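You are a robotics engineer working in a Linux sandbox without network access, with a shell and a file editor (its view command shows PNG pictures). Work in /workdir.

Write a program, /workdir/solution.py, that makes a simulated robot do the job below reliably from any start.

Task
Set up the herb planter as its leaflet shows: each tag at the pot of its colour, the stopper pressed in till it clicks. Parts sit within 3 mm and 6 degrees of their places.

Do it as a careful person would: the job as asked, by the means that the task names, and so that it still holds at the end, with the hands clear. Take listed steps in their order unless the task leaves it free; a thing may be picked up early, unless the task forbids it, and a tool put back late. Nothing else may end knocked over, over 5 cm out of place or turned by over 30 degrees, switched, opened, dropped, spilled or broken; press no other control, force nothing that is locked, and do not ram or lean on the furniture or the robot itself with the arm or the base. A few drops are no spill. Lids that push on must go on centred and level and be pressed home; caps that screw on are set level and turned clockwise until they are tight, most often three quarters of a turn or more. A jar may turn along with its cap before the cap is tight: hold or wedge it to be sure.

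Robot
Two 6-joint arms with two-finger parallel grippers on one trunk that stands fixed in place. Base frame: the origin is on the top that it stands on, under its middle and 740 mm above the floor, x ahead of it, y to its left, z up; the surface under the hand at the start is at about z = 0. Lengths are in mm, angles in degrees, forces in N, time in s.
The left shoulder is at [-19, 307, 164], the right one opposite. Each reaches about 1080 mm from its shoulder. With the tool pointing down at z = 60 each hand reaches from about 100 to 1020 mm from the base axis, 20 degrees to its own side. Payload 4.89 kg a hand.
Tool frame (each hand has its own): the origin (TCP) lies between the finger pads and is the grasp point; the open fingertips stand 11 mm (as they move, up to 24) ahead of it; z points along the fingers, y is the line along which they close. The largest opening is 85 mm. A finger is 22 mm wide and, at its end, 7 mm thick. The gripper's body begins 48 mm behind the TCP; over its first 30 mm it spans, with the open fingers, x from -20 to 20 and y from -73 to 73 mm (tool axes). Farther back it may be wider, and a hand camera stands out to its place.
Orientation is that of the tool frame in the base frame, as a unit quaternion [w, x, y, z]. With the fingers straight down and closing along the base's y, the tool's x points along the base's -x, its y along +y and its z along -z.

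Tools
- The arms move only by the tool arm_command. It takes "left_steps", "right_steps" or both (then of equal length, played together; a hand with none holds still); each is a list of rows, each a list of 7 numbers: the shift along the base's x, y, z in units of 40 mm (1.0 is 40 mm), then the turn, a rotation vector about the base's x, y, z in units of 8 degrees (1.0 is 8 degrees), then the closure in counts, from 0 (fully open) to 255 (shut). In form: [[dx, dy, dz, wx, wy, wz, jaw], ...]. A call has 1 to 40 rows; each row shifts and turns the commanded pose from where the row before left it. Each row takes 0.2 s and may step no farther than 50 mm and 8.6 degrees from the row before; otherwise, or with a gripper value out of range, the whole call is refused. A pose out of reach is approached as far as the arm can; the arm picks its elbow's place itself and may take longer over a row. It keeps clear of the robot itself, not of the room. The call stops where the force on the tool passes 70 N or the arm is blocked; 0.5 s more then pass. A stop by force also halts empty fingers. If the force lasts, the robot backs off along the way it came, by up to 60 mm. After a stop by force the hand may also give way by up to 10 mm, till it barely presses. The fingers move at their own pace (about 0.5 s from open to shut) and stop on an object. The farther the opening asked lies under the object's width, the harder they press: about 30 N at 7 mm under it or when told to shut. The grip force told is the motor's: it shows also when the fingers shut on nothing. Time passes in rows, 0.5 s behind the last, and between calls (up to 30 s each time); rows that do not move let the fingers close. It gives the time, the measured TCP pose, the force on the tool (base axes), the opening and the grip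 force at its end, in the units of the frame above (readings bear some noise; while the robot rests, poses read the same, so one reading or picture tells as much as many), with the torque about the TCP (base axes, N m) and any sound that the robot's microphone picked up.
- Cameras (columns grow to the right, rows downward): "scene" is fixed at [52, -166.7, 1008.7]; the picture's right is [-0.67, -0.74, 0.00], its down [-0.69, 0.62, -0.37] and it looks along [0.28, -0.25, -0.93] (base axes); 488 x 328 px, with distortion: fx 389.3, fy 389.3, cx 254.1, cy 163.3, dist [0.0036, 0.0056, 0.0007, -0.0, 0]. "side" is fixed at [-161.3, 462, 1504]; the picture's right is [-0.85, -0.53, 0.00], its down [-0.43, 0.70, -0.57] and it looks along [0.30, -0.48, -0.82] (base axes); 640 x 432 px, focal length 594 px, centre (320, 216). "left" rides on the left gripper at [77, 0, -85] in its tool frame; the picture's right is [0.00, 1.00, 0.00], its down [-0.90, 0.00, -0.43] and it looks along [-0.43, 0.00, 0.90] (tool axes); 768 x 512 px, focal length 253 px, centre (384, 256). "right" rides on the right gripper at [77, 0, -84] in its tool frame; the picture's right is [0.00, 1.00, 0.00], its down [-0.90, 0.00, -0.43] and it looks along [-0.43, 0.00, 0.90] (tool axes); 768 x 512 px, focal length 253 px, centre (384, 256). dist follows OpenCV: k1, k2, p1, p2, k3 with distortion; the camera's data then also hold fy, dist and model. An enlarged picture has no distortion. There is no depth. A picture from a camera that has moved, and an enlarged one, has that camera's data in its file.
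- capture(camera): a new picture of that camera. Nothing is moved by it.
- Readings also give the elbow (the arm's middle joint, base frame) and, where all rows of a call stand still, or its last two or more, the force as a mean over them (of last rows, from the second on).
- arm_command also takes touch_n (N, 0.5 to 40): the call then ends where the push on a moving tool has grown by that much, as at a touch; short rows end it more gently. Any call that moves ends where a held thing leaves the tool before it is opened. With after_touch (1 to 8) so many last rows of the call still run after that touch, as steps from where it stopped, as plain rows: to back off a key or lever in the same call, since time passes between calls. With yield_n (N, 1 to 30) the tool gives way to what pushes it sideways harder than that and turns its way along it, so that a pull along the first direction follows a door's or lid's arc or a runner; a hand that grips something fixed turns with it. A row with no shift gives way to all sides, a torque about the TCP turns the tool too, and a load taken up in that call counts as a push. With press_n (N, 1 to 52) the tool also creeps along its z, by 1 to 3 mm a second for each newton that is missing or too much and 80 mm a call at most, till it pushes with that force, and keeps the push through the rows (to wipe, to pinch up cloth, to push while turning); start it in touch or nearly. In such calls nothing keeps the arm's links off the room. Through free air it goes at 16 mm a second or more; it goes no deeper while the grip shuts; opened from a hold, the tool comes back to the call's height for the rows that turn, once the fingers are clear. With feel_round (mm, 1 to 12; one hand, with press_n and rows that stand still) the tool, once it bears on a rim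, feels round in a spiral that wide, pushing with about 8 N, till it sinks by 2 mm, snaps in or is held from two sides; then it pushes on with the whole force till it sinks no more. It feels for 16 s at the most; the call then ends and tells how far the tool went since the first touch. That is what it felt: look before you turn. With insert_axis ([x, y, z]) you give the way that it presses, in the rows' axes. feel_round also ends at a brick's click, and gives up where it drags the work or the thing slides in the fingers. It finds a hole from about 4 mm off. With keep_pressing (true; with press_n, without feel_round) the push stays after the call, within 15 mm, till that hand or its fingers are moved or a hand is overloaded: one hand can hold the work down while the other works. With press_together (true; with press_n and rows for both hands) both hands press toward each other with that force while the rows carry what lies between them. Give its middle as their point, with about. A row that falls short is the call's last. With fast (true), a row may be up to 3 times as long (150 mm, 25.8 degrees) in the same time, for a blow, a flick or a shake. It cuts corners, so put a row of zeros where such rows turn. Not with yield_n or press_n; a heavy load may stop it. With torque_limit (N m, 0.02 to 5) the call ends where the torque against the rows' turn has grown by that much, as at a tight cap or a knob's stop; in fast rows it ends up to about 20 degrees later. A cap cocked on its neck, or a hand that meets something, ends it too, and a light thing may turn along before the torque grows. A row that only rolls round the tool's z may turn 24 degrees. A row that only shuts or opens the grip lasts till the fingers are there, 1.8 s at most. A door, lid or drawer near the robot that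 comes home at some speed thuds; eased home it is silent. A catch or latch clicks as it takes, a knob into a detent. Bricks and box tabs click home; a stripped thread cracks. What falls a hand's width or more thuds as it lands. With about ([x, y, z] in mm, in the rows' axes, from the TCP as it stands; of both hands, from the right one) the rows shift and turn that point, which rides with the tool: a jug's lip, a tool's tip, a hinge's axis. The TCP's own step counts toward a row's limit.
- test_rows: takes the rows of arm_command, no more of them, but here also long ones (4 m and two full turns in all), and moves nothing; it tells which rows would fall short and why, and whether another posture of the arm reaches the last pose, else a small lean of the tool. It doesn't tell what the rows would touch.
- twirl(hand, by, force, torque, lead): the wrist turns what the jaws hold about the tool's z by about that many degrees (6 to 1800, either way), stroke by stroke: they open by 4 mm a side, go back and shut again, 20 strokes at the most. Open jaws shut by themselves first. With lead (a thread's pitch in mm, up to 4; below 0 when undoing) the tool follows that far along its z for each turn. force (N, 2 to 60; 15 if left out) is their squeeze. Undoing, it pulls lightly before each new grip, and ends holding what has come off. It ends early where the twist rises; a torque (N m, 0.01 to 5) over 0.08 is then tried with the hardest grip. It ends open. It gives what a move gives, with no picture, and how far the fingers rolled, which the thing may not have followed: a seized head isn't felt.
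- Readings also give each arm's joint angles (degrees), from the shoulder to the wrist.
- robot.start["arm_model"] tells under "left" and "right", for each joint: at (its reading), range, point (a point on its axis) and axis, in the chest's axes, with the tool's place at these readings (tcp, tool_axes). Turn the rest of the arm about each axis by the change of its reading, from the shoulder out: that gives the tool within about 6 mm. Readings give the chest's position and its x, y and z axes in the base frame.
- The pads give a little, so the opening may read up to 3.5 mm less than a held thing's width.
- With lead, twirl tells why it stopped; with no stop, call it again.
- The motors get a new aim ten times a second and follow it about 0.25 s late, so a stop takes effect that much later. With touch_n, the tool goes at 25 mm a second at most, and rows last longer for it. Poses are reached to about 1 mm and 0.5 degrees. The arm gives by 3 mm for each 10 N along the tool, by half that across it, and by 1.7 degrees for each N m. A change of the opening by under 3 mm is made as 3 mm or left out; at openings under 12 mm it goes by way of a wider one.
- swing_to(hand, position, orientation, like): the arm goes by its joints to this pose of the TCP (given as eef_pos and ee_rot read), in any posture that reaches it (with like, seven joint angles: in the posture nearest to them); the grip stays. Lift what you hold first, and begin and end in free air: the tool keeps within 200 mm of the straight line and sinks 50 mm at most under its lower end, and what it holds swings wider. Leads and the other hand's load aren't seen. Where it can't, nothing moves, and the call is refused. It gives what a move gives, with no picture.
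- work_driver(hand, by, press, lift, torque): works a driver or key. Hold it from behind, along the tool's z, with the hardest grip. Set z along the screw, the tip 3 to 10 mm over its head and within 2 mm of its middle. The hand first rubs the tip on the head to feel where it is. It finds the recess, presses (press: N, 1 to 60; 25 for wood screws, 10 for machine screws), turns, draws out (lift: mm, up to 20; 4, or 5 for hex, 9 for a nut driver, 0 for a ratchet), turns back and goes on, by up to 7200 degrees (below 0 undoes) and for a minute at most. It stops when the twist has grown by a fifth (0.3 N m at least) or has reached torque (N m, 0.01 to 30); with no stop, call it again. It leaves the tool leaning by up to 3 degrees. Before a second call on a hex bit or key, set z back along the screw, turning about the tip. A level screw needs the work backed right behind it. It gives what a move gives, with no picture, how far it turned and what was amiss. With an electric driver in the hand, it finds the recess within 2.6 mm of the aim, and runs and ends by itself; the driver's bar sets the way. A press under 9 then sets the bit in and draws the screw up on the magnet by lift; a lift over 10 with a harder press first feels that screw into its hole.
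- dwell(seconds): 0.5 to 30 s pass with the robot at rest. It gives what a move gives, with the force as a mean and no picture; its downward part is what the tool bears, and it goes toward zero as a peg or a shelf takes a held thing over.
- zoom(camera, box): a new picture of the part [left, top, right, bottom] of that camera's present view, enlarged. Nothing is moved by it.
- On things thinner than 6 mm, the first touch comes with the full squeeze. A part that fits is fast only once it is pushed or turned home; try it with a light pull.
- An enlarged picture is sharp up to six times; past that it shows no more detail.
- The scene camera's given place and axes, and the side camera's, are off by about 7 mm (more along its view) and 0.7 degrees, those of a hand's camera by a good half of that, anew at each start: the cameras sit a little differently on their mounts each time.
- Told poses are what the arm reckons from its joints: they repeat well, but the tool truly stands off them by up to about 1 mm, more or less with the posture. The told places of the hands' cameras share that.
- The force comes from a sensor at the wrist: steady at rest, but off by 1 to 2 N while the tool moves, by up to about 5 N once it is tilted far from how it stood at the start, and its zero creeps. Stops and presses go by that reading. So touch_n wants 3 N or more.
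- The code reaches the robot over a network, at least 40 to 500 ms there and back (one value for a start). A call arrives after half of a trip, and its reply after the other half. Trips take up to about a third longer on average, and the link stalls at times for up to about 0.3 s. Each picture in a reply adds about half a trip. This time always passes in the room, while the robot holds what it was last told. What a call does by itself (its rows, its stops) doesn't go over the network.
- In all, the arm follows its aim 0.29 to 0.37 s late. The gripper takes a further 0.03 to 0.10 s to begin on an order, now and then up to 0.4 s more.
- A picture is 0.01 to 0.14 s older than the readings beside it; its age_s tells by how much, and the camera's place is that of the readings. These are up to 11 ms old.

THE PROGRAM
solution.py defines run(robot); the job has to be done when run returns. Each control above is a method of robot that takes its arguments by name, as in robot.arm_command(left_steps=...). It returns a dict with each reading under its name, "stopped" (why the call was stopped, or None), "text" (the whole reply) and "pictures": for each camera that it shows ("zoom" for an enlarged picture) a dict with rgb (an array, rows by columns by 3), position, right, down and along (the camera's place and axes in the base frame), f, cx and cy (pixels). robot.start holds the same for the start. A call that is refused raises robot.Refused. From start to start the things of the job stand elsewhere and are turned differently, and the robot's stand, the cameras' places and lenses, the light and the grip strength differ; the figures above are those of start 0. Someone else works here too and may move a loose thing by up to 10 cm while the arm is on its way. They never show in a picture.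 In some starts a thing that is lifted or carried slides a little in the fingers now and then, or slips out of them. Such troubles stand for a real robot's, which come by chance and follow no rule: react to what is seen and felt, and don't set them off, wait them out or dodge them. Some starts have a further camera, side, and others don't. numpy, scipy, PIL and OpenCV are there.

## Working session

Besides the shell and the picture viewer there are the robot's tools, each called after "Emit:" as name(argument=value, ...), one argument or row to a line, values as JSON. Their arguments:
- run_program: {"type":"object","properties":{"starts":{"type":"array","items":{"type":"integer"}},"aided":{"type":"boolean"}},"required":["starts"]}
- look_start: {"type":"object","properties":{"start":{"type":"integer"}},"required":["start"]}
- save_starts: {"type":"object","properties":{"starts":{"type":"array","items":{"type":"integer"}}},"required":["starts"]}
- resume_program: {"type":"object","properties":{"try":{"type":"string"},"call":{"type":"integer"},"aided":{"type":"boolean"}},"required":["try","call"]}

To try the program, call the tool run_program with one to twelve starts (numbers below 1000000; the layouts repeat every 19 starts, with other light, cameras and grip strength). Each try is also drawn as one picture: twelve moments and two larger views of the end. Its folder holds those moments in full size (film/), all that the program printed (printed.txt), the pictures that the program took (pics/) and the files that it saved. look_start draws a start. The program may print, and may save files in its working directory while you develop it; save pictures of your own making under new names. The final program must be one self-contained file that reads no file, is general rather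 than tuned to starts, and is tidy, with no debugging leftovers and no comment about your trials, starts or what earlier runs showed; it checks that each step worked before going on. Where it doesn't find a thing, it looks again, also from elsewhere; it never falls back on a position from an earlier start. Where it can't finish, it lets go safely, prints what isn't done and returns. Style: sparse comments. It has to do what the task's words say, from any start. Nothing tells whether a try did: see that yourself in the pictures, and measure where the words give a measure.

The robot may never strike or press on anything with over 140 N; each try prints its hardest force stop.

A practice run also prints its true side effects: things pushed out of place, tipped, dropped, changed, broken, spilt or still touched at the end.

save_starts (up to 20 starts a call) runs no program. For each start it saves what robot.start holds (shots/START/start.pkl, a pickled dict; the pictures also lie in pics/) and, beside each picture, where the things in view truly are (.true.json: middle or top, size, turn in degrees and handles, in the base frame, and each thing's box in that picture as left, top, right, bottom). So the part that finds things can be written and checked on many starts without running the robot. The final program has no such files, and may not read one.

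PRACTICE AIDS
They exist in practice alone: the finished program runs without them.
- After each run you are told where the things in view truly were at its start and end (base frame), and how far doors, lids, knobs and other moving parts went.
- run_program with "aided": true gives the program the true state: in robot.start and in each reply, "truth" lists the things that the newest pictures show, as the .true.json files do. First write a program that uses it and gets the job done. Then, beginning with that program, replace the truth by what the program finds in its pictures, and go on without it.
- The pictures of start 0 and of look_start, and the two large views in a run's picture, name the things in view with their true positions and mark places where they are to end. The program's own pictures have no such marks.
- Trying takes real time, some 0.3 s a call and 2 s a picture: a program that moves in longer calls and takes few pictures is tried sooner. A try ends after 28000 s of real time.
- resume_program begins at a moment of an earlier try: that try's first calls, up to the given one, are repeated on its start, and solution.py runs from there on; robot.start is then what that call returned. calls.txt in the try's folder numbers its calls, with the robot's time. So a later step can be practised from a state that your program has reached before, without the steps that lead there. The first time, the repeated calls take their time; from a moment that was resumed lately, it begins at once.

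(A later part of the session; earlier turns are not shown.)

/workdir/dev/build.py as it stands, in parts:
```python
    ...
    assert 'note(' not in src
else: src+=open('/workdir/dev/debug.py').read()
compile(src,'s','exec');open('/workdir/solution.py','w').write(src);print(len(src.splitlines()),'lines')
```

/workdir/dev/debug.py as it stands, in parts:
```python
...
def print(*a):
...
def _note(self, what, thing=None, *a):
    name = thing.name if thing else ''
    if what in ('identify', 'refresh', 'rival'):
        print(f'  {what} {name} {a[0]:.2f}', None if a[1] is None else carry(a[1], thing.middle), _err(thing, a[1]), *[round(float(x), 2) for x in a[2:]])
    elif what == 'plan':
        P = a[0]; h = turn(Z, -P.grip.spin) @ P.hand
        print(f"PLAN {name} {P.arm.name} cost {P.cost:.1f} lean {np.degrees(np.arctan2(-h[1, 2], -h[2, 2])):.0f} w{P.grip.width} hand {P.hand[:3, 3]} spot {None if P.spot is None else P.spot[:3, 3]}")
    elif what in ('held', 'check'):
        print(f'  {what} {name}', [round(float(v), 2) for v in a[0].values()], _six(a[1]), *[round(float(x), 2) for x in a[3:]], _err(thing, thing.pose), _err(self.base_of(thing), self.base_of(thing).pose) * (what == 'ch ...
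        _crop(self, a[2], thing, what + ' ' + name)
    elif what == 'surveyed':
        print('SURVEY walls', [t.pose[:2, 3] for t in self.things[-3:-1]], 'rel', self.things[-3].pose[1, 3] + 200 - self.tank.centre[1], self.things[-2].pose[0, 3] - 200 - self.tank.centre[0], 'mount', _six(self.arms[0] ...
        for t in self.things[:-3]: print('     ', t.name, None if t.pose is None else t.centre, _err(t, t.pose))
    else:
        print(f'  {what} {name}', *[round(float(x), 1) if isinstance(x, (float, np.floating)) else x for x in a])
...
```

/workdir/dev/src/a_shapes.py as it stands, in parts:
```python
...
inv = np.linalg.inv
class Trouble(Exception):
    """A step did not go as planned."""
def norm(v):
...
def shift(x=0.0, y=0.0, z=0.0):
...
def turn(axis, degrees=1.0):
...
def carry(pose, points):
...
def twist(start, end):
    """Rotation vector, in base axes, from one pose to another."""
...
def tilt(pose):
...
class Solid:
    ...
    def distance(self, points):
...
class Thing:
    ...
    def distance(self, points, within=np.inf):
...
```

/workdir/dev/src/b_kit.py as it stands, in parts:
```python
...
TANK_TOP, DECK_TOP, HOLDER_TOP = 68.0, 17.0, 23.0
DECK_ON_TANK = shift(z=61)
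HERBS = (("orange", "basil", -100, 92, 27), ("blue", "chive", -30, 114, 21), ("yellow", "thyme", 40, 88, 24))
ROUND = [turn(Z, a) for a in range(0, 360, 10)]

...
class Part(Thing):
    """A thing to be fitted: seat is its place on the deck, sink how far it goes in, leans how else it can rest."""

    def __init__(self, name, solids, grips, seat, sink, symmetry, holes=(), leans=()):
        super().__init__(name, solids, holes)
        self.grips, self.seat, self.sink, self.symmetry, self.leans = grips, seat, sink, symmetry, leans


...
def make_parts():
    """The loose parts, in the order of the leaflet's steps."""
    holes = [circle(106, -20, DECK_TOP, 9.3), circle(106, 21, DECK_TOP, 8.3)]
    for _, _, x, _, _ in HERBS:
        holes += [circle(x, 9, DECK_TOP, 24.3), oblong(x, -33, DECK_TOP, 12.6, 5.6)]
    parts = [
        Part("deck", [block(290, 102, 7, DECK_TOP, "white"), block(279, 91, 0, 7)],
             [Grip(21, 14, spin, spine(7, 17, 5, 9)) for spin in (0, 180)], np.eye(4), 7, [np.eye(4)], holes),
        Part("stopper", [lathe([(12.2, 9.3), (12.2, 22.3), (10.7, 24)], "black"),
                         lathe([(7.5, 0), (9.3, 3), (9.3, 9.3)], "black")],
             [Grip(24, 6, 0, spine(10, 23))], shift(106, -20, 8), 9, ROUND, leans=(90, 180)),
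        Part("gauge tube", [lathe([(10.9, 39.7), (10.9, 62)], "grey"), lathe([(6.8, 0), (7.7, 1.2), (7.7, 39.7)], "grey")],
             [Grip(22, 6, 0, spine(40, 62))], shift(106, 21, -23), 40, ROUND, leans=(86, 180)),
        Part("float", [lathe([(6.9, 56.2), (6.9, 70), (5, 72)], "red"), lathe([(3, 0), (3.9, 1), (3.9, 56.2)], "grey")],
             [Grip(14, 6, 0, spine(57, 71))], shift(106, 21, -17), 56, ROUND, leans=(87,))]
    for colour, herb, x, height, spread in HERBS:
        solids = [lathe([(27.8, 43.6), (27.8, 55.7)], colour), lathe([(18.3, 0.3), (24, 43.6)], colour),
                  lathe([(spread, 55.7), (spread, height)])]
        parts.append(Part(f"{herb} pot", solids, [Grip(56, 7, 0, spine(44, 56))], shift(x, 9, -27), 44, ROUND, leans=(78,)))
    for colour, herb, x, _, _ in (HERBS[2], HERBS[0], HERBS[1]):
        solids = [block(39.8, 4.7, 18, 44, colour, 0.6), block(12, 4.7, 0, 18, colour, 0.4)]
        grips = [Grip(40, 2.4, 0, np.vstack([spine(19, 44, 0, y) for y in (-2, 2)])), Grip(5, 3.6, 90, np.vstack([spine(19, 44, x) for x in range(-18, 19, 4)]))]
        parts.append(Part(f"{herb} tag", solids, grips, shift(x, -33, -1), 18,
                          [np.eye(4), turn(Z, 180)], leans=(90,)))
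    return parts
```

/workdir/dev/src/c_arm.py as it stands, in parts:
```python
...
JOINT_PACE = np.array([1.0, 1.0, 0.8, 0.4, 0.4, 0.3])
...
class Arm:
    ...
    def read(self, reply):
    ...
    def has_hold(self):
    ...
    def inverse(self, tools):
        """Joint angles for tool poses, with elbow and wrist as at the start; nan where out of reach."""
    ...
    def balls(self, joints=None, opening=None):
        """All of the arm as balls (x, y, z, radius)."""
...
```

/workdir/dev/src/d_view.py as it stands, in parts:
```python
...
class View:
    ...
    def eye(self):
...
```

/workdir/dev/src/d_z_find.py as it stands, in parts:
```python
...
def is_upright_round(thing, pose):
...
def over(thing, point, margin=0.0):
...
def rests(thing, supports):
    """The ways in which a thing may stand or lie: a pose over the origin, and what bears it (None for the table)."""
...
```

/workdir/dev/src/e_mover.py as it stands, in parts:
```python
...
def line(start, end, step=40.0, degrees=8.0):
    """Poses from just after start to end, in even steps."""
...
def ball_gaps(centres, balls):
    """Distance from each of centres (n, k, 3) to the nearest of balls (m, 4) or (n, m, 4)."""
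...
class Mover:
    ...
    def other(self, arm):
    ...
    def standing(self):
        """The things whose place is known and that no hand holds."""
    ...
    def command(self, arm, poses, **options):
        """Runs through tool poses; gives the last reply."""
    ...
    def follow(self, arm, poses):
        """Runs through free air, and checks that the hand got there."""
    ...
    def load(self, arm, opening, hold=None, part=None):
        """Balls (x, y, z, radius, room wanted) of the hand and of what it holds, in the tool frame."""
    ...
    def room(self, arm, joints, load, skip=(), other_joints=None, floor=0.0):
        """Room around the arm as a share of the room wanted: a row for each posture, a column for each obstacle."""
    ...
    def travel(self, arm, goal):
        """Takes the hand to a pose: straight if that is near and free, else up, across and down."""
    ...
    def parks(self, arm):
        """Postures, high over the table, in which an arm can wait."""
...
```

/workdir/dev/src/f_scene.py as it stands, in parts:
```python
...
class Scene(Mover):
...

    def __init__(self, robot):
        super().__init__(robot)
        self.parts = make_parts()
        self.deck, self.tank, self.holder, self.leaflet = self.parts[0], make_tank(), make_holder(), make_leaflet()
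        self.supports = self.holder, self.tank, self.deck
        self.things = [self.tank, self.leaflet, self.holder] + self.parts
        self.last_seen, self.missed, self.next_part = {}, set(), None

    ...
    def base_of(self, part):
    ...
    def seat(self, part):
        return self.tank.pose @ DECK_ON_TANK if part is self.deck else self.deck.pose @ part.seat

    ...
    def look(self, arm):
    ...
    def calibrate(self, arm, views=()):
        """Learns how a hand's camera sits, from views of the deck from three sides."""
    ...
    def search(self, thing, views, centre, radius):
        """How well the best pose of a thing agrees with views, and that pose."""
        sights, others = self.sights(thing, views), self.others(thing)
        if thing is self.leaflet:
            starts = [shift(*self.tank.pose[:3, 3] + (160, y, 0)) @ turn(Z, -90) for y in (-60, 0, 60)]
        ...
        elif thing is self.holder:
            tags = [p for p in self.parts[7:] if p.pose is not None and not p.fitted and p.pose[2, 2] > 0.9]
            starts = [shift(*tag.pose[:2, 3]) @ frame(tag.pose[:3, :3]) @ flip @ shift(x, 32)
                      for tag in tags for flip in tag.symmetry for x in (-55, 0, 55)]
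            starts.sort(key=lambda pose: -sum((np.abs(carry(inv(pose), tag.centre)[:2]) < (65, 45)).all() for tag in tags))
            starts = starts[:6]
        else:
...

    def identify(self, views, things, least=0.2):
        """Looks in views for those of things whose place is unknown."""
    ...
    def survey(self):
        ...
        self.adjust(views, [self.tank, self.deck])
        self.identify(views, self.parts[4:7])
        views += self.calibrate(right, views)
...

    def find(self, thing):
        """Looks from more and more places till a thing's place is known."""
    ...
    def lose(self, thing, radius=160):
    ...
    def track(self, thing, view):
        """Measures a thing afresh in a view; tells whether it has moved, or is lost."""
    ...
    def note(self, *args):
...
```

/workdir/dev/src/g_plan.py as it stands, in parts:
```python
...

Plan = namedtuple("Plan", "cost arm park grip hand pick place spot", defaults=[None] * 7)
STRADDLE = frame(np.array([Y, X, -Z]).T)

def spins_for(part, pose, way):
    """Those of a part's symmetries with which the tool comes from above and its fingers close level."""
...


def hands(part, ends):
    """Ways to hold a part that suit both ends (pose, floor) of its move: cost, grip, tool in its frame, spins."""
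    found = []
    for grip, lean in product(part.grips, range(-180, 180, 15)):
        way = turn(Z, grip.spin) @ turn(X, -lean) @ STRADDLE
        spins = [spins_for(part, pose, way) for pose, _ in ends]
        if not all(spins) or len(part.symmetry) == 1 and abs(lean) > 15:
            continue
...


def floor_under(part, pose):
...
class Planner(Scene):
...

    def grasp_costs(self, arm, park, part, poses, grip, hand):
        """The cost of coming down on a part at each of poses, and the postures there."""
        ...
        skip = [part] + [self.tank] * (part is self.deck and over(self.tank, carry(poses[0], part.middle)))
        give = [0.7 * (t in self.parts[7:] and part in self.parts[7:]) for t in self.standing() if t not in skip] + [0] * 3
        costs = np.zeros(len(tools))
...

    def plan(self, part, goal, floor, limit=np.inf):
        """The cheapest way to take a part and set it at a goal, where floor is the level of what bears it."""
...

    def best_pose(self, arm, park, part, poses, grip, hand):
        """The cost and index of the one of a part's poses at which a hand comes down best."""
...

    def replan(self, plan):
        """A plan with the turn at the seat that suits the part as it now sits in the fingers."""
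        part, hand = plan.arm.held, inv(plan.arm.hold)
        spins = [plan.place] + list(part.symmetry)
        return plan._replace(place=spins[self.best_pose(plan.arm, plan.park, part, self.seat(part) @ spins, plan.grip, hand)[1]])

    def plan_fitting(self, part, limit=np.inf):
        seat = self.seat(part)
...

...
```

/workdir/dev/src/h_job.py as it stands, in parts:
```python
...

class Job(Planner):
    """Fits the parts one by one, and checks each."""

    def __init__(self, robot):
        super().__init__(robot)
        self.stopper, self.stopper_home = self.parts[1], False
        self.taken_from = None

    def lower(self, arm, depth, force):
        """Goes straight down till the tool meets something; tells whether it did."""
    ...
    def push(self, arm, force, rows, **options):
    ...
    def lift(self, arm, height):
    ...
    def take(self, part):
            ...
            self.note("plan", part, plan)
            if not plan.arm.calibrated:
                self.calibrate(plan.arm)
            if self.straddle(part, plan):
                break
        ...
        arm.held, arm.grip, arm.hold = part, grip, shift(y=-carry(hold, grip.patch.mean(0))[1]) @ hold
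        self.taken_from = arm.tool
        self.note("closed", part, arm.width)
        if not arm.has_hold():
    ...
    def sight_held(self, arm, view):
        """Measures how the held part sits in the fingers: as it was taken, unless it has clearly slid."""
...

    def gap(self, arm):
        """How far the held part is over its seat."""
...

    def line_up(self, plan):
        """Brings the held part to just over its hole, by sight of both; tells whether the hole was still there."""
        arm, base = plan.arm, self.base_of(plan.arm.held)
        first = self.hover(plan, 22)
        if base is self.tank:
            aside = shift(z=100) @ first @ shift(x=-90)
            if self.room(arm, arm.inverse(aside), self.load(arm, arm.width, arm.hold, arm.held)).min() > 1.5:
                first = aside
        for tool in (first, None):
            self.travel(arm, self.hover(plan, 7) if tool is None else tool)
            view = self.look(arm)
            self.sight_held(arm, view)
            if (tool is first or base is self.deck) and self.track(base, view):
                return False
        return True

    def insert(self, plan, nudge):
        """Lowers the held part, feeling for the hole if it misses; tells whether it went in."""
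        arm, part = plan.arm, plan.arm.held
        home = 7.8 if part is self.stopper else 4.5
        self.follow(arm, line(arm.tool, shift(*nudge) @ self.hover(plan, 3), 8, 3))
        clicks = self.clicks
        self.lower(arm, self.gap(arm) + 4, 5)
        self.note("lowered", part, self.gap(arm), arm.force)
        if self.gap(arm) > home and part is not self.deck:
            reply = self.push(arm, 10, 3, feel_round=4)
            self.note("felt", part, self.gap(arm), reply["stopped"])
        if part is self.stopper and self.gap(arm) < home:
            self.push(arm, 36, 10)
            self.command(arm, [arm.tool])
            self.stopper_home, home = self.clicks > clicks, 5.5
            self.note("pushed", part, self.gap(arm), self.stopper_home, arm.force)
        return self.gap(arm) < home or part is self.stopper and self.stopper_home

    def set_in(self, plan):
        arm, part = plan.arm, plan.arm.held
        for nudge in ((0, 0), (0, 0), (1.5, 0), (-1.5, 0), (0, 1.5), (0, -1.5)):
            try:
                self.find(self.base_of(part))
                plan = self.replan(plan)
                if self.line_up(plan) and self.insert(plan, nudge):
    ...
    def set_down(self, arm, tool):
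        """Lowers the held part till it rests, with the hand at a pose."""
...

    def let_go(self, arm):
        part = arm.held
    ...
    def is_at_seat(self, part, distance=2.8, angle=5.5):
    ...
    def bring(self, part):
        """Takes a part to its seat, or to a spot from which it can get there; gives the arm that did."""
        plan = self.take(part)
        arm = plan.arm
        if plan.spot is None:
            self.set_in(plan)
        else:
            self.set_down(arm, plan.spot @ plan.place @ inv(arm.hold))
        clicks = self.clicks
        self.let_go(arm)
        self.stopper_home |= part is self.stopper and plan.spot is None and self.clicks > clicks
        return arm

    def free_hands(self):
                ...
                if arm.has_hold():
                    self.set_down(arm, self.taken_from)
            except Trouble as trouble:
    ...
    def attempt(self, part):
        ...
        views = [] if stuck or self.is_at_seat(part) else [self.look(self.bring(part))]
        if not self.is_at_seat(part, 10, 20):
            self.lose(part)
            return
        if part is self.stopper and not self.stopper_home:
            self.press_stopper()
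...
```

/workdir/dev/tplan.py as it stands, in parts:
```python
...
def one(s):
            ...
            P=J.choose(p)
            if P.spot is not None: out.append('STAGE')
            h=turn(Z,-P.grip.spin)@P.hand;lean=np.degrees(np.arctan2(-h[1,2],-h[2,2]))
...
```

```bash
cd /workdir && python - <<'EOF'
def sub(p,a,b,n=1):
    s=open(p).read(); assert s.count(a)>=1,(p,a); open(p,'w').write(s.replace(a,b))
S='dev/src/f_scene.py';J='dev/src/h_job.py';G='dev/src/g_plan.py';K='dev/src/b_kit.py'
sub(K,'ROUND = [','SLOTS = [shift(x, -32, 5) for x in (-55, 0, 55)]\nROUND = [')
sub(K,"for spin in (0, 180)], np.eye(4), 7","for spin in (0, 180)], DECK_ON_TANK, 7")
sub(K,"seat is its place on the deck,","seat is its place on the deck (the deck's on the tank),")
sub(S,"return self.tank.pose @ DECK_ON_TANK if part is self.deck else self.deck.pose @ part.seat","return self.base_of(part).pose @ part.seat")
sub(S,'''@ flip @ shift(x, 32)
                      for tag in tags for flip in tag.symmetry for x in (-55, 0, 55)]''','''@ flip @ shift(*-slot[:2, 3])
                      for tag in tags for flip in tag.symmetry for slot in SLOTS]''')
s=open(G).read()
s=s.replace('''Plan = namedtuple("Plan", "cost arm park grip hand pick place spot", defaults=[None] * 7)''','''# park is the other arm's posture, hand the tool's pose in the part's frame, pick and place are turns of the part
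Plan = namedtuple("Plan", "cost arm park grip hand pick place goal", defaults=[None] * 7)''')
s=s.replace('''def spins_for(''','''class Goal(namedtuple("Goal", "base spot")):
    """A place for a part: a pose on a thing or, with no base, on the table."""

    @property
    def pose(self):
        return self.base.pose @ self.spot if self.base else self.spot


def spins_for(''')
s=s.replace("range(-180, 180, 15)","range(-180, 180, 10)").replace("abs(lean) > 15","abs(lean) > 10")
a=s.index("    def plan(self");b=s.index("    def best_pose(")
s=s[:a]+'''    def floor(self, part, pose):
        """The level of the surface around a part at a pose."""
        spot = carry(pose, part.middle)
        tops = [t.pose[2, 3] + t.high[2] for t in self.supports if t is not part and t.pose is not None and over(t, spot)]
        return floor_under(part, pose) if part is self.deck else max(tops + [0])

    def plan(self, part, goal, limit=np.inf):
        """The cheapest way to take a part and set it at a goal, if one costs less than a limit."""
        best = Plan(limit)
        ways = hands(part, [(pose, self.floor(part, pose)) for pose in (part.pose, goal.pose)])
        for rank, arm in product(range(2), self.arms):
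            park = self.parks(self.other(arm))[rank]
            for cost, grip, hand, (picks, places) in ways:
                cost += rank + 1.0 * (not arm.calibrated)
                if cost > best.cost - 0.3:
                    break
                cost += 1.5 * sum(p.arm is arm and norm(twist(p.hand, hand)) < 15 for p in self.failed)
                take, start = self.grasp_costs(arm, park, part, part.pose @ picks, grip, hand)
                if cost + take.min() < best.cost:
                    give, end = self.grasp_costs(arm, park, part, goal.pose @ places, grip, hand)
                    total = cost + take[:, None] + give + np.nan_to_num(norm((start[:, None] - end) * JOINT_PACE)) / 150
                    i, j = np.unravel_index(total.argmin(), total.shape)
                    if total[i, j] < best.cost:
                        best = Plan(total[i, j], arm, park, grip, hand, picks[i], places[j], goal)
        return best

'''+s[b:]
s=s.replace("self.seat(part) @ spins, plan.grip","plan.goal.pose @ spins, plan.grip").replace("with the turn at the seat that","with the turn at the goal that")
a=s.index("    def plan_fitting(")
s=s[:a]+'''    def stopovers(self, part):
        """Free places at which a part can be set down for a new grip."""
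        others = self.others(part)
        if part in self.tags and self.holder.pose is not None:
            for slot in SLOTS:
                if all(norm((self.holder.pose @ slot - t.pose)[:2, 3]) > 22 for t in self.standing() if t in self.parts):
                    yield Goal(self.holder, slot)
        x, y, _ = self.tank.centre
        spots = np.array(list(product(np.arange(200, x - 90, 20), np.arange(y - 240, y + 240, 20), [20])))
        space = np.min([t.distance(spots) for t in others] + [ball_gaps(spots[None], a.balls())[0] for a in self.arms], 0)
        spot = spots[np.argmax(np.minimum(space - part.radius, 100) - 0.05 * norm(spots - part.centre))]
        for (way, support), spin in product(rests(part, self.supports), (0, 180, 90, 270)):
            steady = 45 < tilt(way) < 120 or tilt(way) < 45 and part.solids[1].high[0] > max(9, part.high[0] / 2)
            if support is None and steady and not (spin and is_upright_round(part, way)):
                yield Goal(None, shift(*spot[:2]) @ turn(Z, spin) @ way)

    def choose(self, part):
        """The plan for a part's next move: to its seat or, if that is much easier, to a stopover."""
        seat, here = Goal(self.base_of(part), part.seat), part.pose
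        best = self.plan(part, seat, 40)
        for goal in list(self.stopovers(part)) if best.cost > 6 else ():
            part.pose = goal.pose
            later = self.plan(part, seat, min(best.cost - 3, 8))
            part.pose = here
            first = self.plan(part, goal, best.cost - later.cost - 2) if later.arm else later
            if first.arm:
                best = first._replace(cost=first.cost + later.cost + 2)
        if not best.arm:
            raise Trouble(f"no hand gets at the {part.name}")
        return best
'''
s=s.replace('''    def grasp_costs(''','''    def __init__(self, robot):
        super().__init__(robot)
        self.failed = []

    def grasp_costs(''')
s=s.replace("t in self.parts[7:] and part in self.parts[7:]","t in self.tags and part in self.tags")
open(G,'w').write(s)
sub(S,"self.parts[7:]","self.tags")
sub(S,"        self.supports = self.holder","        self.stopper, self.pots, self.tags = self.parts[1], self.parts[4:7], self.parts[7:]\n        self.supports = self.holder")
sub(S,"self.identify(views, self.parts[4:7])","self.identify(views, self.pots)")
sub(S,"self.last_seen, self.missed, self.next_part = {}, set(), None","self.last_seen, self.missed = {}, set()")
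s=open(J).read()
s=s.replace('''        self.stopper, self.stopper_home = self.parts[1], False
        self.taken_from = None''','''        self.stopper_home, self.way_back = False, None''')
a=s.index("    def gap(");b=s.index("    def let_go(")
s=s[:a]+'''    def line_up(self, plan):
        """Brings the held part to just over its hole, by sight of both; tells whether the hole was still there."""
        arm, base = plan.arm, plan.goal.base
        first = hover(plan, 22)
        if base is self.tank:
            aside = shift(z=100) @ first @ shift(x=-90)
            if self.room(arm, arm.inverse(aside), self.load(arm, arm.width, arm.hold, arm.held)).min() > 1.5:
                first = aside
        for tool in (first, None):
            self.travel(arm, hover(plan, 7) if tool is None else tool)
            view = self.look(arm)
            self.sight_held(arm, view)
            if base and (tool is first or base is not self.tank) and self.track(base, view):
                return False
        return True

    def insert(self, plan, nudge):
        """Lowers the held part, feeling for the hole if it misses; tells whether it went in."""
        arm, part = plan.arm, plan.arm.held
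        snaps = part is self.stopper and plan.goal.base is self.deck
        home = 7.8 if snaps else 4.5
        self.follow(arm, line(arm.tool, shift(*nudge) @ hover(plan, 3), 8, 3))
        clicks = self.clicks
        self.lower(arm, gap(plan) + 4, 5)
        self.note("lowered", part, gap(plan), arm.force)
        if gap(plan) > home and plan.goal.base in (self.deck, self.holder):
            reply = self.push(arm, 10, 3, feel_round=4)
            self.note("felt", part, gap(plan), reply["stopped"])
        if snaps and gap(plan) < home:
            self.push(arm, 36, 10)
            self.command(arm, [arm.tool])
            self.stopper_home = self.clicks > clicks
            self.note("pushed", part, gap(plan), self.stopper_home, arm.force)
            return self.stopper_home or gap(plan) < 5.5
        return gap(plan) < home

    def set_in(self, plan):
        arm, part = plan.arm, plan.arm.held
        for nudge in ((0, 0), (0, 0), (1.5, 0), (-1.5, 0), (0, 1.5), (0, -1.5)):
            try:
                if plan.goal.base:
                    self.find(plan.goal.base)
                plan = self.replan(plan)
                if self.line_up(plan) and self.insert(plan, nudge):
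                    return
            except Trouble as trouble:
                if not arm.has_hold():
                    raise
                print(f"Setting the {part.name} in: {trouble}")
            self.lift(arm, np.clip(TANK_TOP + 35 - floor_under(part, arm.tool @ arm.hold), 0, 70))
        raise Trouble(f"the {part.name} did not go in")

'''+s[b:]
s=s.replace('''class Job(Planner):''','''def gap(plan):
    """How far the held part is over its goal."""
    return (plan.arm.tool @ plan.arm.hold - plan.goal.pose)[2, 3]


def hover(plan, height):
    """The tool's pose with the held part's foot at a height over its hole."""
    return shift(z=plan.arm.held.sink + height) @ plan.goal.pose @ plan.place @ inv(plan.arm.hold)


class Job(Planner):''')
s=s.replace('''        self.taken_from = arm.tool
''','''        in_holder = self.holder.pose is not None and over(self.holder, part.centre)
        origin = Goal(self.holder, inv(self.holder.pose) @ part.pose) if in_holder else Goal(None, part.pose)
        self.way_back = plan._replace(goal=origin, place=np.eye(4))
''')
s=s.replace('''        plan = self.take(part)
        arm = plan.arm
        if plan.spot is None:
            self.set_in(plan)
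        else:
            self.set_down(arm, plan.spot @ plan.place @ inv(arm.hold))
        clicks = self.clicks
        self.let_go(arm)
        self.stopper_home |= part is self.stopper and plan.spot is None and self.clicks > clicks
        return arm
''','''        plan = self.take(part)
        self.set_in(plan)
        self.failed, clicks = [], self.clicks
        self.let_go(plan.arm)
        self.stopper_home |= part is self.stopper and plan.goal.base is self.deck and self.clicks > clicks
        return plan.arm
''').replace("or to a spot from which it can get there;","or to a stopover;")
s=s.replace('''            if not plan.arm.calibrated:
                self.calibrate(plan.arm)
''','''            self.failed.append(plan)
            if not plan.arm.calibrated:
                self.calibrate(plan.arm)
''')
s=s.replace("self.set_down(arm, self.taken_from)","self.set_in(self.way_back)")
s=s.replace('''        if not self.is_at_seat(part, 10, 20):
            self.lose(part)
            return
''','''        if not self.is_at_seat(part, 10, 20):
            return
''')
open(J,'w').write(s)
sub('dev/debug.py',"spot {None if P.spot is None else P.spot[:3, 3]}","to {P.goal.base and P.goal.base.name} {P.goal.pose[:3, 3]}")
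sub('dev/tplan.py',"if P.spot is not None: out.append('STAGE')","if P.goal.base not in (J.deck,J.tank): out.append('STAGE '+str(P.goal.base and P.goal.base.name))")
EOF
python dev/build.py; OMP_NUM_THREADS=1 timeout 570 python dev/tplan.py | sort -n
```

```text
1677 lines
0 r0 1.2 -10v26|r0 1.8 -40v1|r0 0.6 10v45|r0 0.7 -0v37|r0 1.0 -0v37|r0 1.0 -0v37|r0 1.6 -10v28|r0 1.6 10v46|r0 1.4 10v46|r0 0.7 -0v36
1 r0 1.3 -0v36|r0 3.5 -20v14|r0 0.8 10v45|r0 0.8 -10v26|r0 1.1 -0v37|r0 1.1 -0v37|r0 1.2 -0v37|r0 0.8 -0v36|r0 1.9 -30v6|l0 4.5 -30Fv1
2 r0 1.5 -10v26|l0 4.1 -30v9|r0 1.4 -60v22|l0 0.8 -10v26|r0 1.1 -0v37|r0 1.0 -0v37|r0 1.1 -0v37|l0 0.7 -0v36|l0 1.4 -0v36|l0 3.1 -30Fv1
3 r0 1.4 -0v36|r0 2.6 -60v21|r0 0.2 -0v36|r0 1.1 -10v26|r0 1.1 -0v37|r0 1.1 -0v37|r0 1.1 -0v37|r0 1.8 -0v36|l0 2.2 -0v36|l0 3.1 -30Fv1
4 r0 1.6 10v45|r0 3.0 -40v1|r0 0.4 -0v36|r0 0.9 -0v36|r0 1.1 -0v37|r0 1.1 -0v37|r0 1.2 -0v37|r0 1.4 -0v36|r0 1.5 -0v36|r0 2.7 10v47
5 r0 1.4 -10v26|l0 2.9 -30v9|l0 0.1 -0v36|l0 0.8 -10v26|r0 1.0 -0v37|r0 1.0 -0v37|r0 1.2 -0v37|l0 0.9 -0v36|l0 1.2 -0v36|l0 3.1 -30Fv1
6 r0 1.0 -0v36|r0 1.9 -50v11|r0 0.3 -10v26|r0 1.1 -10v26|r0 1.1 -0v37|r0 1.0 -0v37|r0 1.1 -0v37|r0 1.9 -0v36|l0 2.5 -0v36|l0 3.1 -30Fv1
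7 r0 1.9 10v45|STAGE None|r0 6.5 -80v45|r0 1.3 -60v22|r0 0.8 -10v26|r0 1.1 -0v37|r0 1.2 -0v37|r0 1.2 -0v37|r0 0.9 -0v36|r0 1.2 10v46|r0 3.1 -30Fv1
8 r0 1.5 -10v26|r0 1.8 -30v7|r0 1.3 -60v22|r0 1.6 -10v26|r0 1.0 -0v37|r0 1.2 -0v37|r0 1.1 -0v37|l0 2.0 -0v36|r0 4.5 -50Fv21|STAGE holder|l0 3.4 -40Fv8
9 r0 1.1 -0v36|r0 2.0 -50v11|r0 1.3 -60v22|r0 1.2 -10v26|r0 1.1 -0v37|r0 1.0 -0v37|r1 2.2 -0v37|l0 2.0 -0v36|l0 0.9 -0v36|l0 0.5 -0v36
10 r0 1.0 -0v36|r0 2.0 -50v11|r0 0.8 -20v17|r0 1.0 -10v26|r0 1.0 -0v37|r0 1.0 -0v37|r0 1.1 -0v37|r0 1.5 -0v36|r0 2.0 -40v4|l0 4.1 -30Fv1
11 r0 0.9 -0v36|l0 2.2 -10v26|l0 0.2 -0v36|l0 0.6 -0v37|l0 1.0 -0v37|r0 1.0 -0v37|r0 1.2 -0v37|l0 0.8 -0v36|l0 1.8 -0v35|l0 1.7 -40v3
12 r0 1.5 -10v26|r0 2.2 -50v12|r0 0.1 -0v36|r0 1.1 -10v26|r0 1.0 -0v37|r0 1.0 -0v37|r0 1.2 -0v37|l0 1.9 -0v36|l0 1.7 -0v35|l0 3.1 -30Fv1
13 r0 0.9 -0v36|r0 2.4 -60v21|r0 1.3 -60v22|r0 1.2 -10v26|r0 1.1 -0v37|r0 1.1 -0v37|r0 1.2 -0v37|r0 1.4 -30v7|r0 1.9 -40v4|l0 2.1 10v46
14 l0 2.4 10v45|r0 3.6 -50v11|r0 1.4 -60v22|r0 1.0 -10v26|r0 1.1 -0v37|r0 1.1 -0v37|r0 1.2 -0v37|r0 1.0 -0v36|r0 2.2 -0v35|l0 3.1 -30Fv1
15 r0 0.9 -0v36|l0 2.8 -30v9|l0 0.2 -0v36|l0 0.6 -0v37|r0 1.0 -0v37|r0 1.0 -0v37|r0 1.2 -0v37|l0 1.3 -20v17|l0 1.2 -0v36|l0 0.8 10v46
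16 r0 0.9 -0v36|l0 2.7 10v45|l0 1.5 -60v22|l0 0.6 -0v37|l0 1.1 -0v37|l0 1.1 -0v37|r0 1.1 -0v37|l0 1.5 -0v35|l0 1.2 -0v36|l0 1.1 -0v36
17 r0 1.1 -0v36|STAGE None|l0 7.0 -80v45|l0 0.3 -0v36|l0 0.9 -10v26|l0 1.1 -0v37|r0 1.0 -0v37|r0 1.2 -0v37|l0 1.0 -0v36|l0 1.2 -0v36|l0 3.1 -30Fv1
18 l0 2.1 -0v36|STAGE None|r0 9.1 -120v81|l0 0.4 -10v26|r0 0.6 -0v37|r0 1.1 -0v37|r0 1.0 -0v37|r0 1.2 -0v37|r0 1.5 10v46|r0 1.2 -10v26|r0 2.2 -10v28
```

```bash
cd /workdir && ls && ls dev dev/src && wc -l dev/src/* && cat dev/build.py && cat dev/v.sh
```

```text
dev
pics
runs
shots
solution.py
start0
dev:
build.py
collect.py
common.py
data.py
debug.py
dims.py
explib.py
mock.py
pic.py
plib.py
rec.py
src
tdiag.py
tloc.py
tplan.py
v.sh

dev/src:
a_shapes.py
b_kit.py
c_arm.py
d_view.py
d_z_find.py
e_mover.py
f_scene.py
g_plan.py
h_job.py
  173 dev/src/a_shapes.py
   66 dev/src/b_kit.py
  117 dev/src/c_arm.py
  225 dev/src/d_view.py
  136 dev/src/d_z_find.py
  220 dev/src/e_mover.py
  229 dev/src/f_scene.py
  154 dev/src/g_plan.py
  282 dev/src/h_job.py
 1602 total
import sys,glob,re
src=''.join(open(f).read() for f in sorted(glob.glob('/workdir/dev/src/*.py')))
if 'final' in sys.argv:
    src=re.sub(r'\n    def note\(self, \*args\):\n        pass\n','',src)
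    src=re.sub(r'^ *self\.note\(.*\)\n','',src,flags=re.M)
    assert 'note(' not in src
else: src+=open('/workdir/dev/debug.py').read()
compile(src,'s','exec');open('/workdir/solution.py','w').write(src);print(len(src.splitlines()),'lines')
#!/bin/bash
# v.sh run start from to
f=$(ls /workdir/runs/$(printf %03d $1)_start$2/log.txt)
awk -v a=${3:-0} -v b=${4:-99999} '{n=$1; sub(/\[/,"",n); if ($1 ~ /^\[[0-9]+$/) c=n+0; if (c>=a && c<=b) print}' $f | sed -e 's/ [0-9]*s\]/]/' -e 's/  */ /g' -e 's/ yaw - / /g' -e 's/ tilt 0\/0//g' -e 's/stopped in row [0-9]* ([a-z]* hand): //' -e 's/; the commanded pose.*\(got\|one\)//' -e 's/\[ /[/g' | cut -c1-200
```

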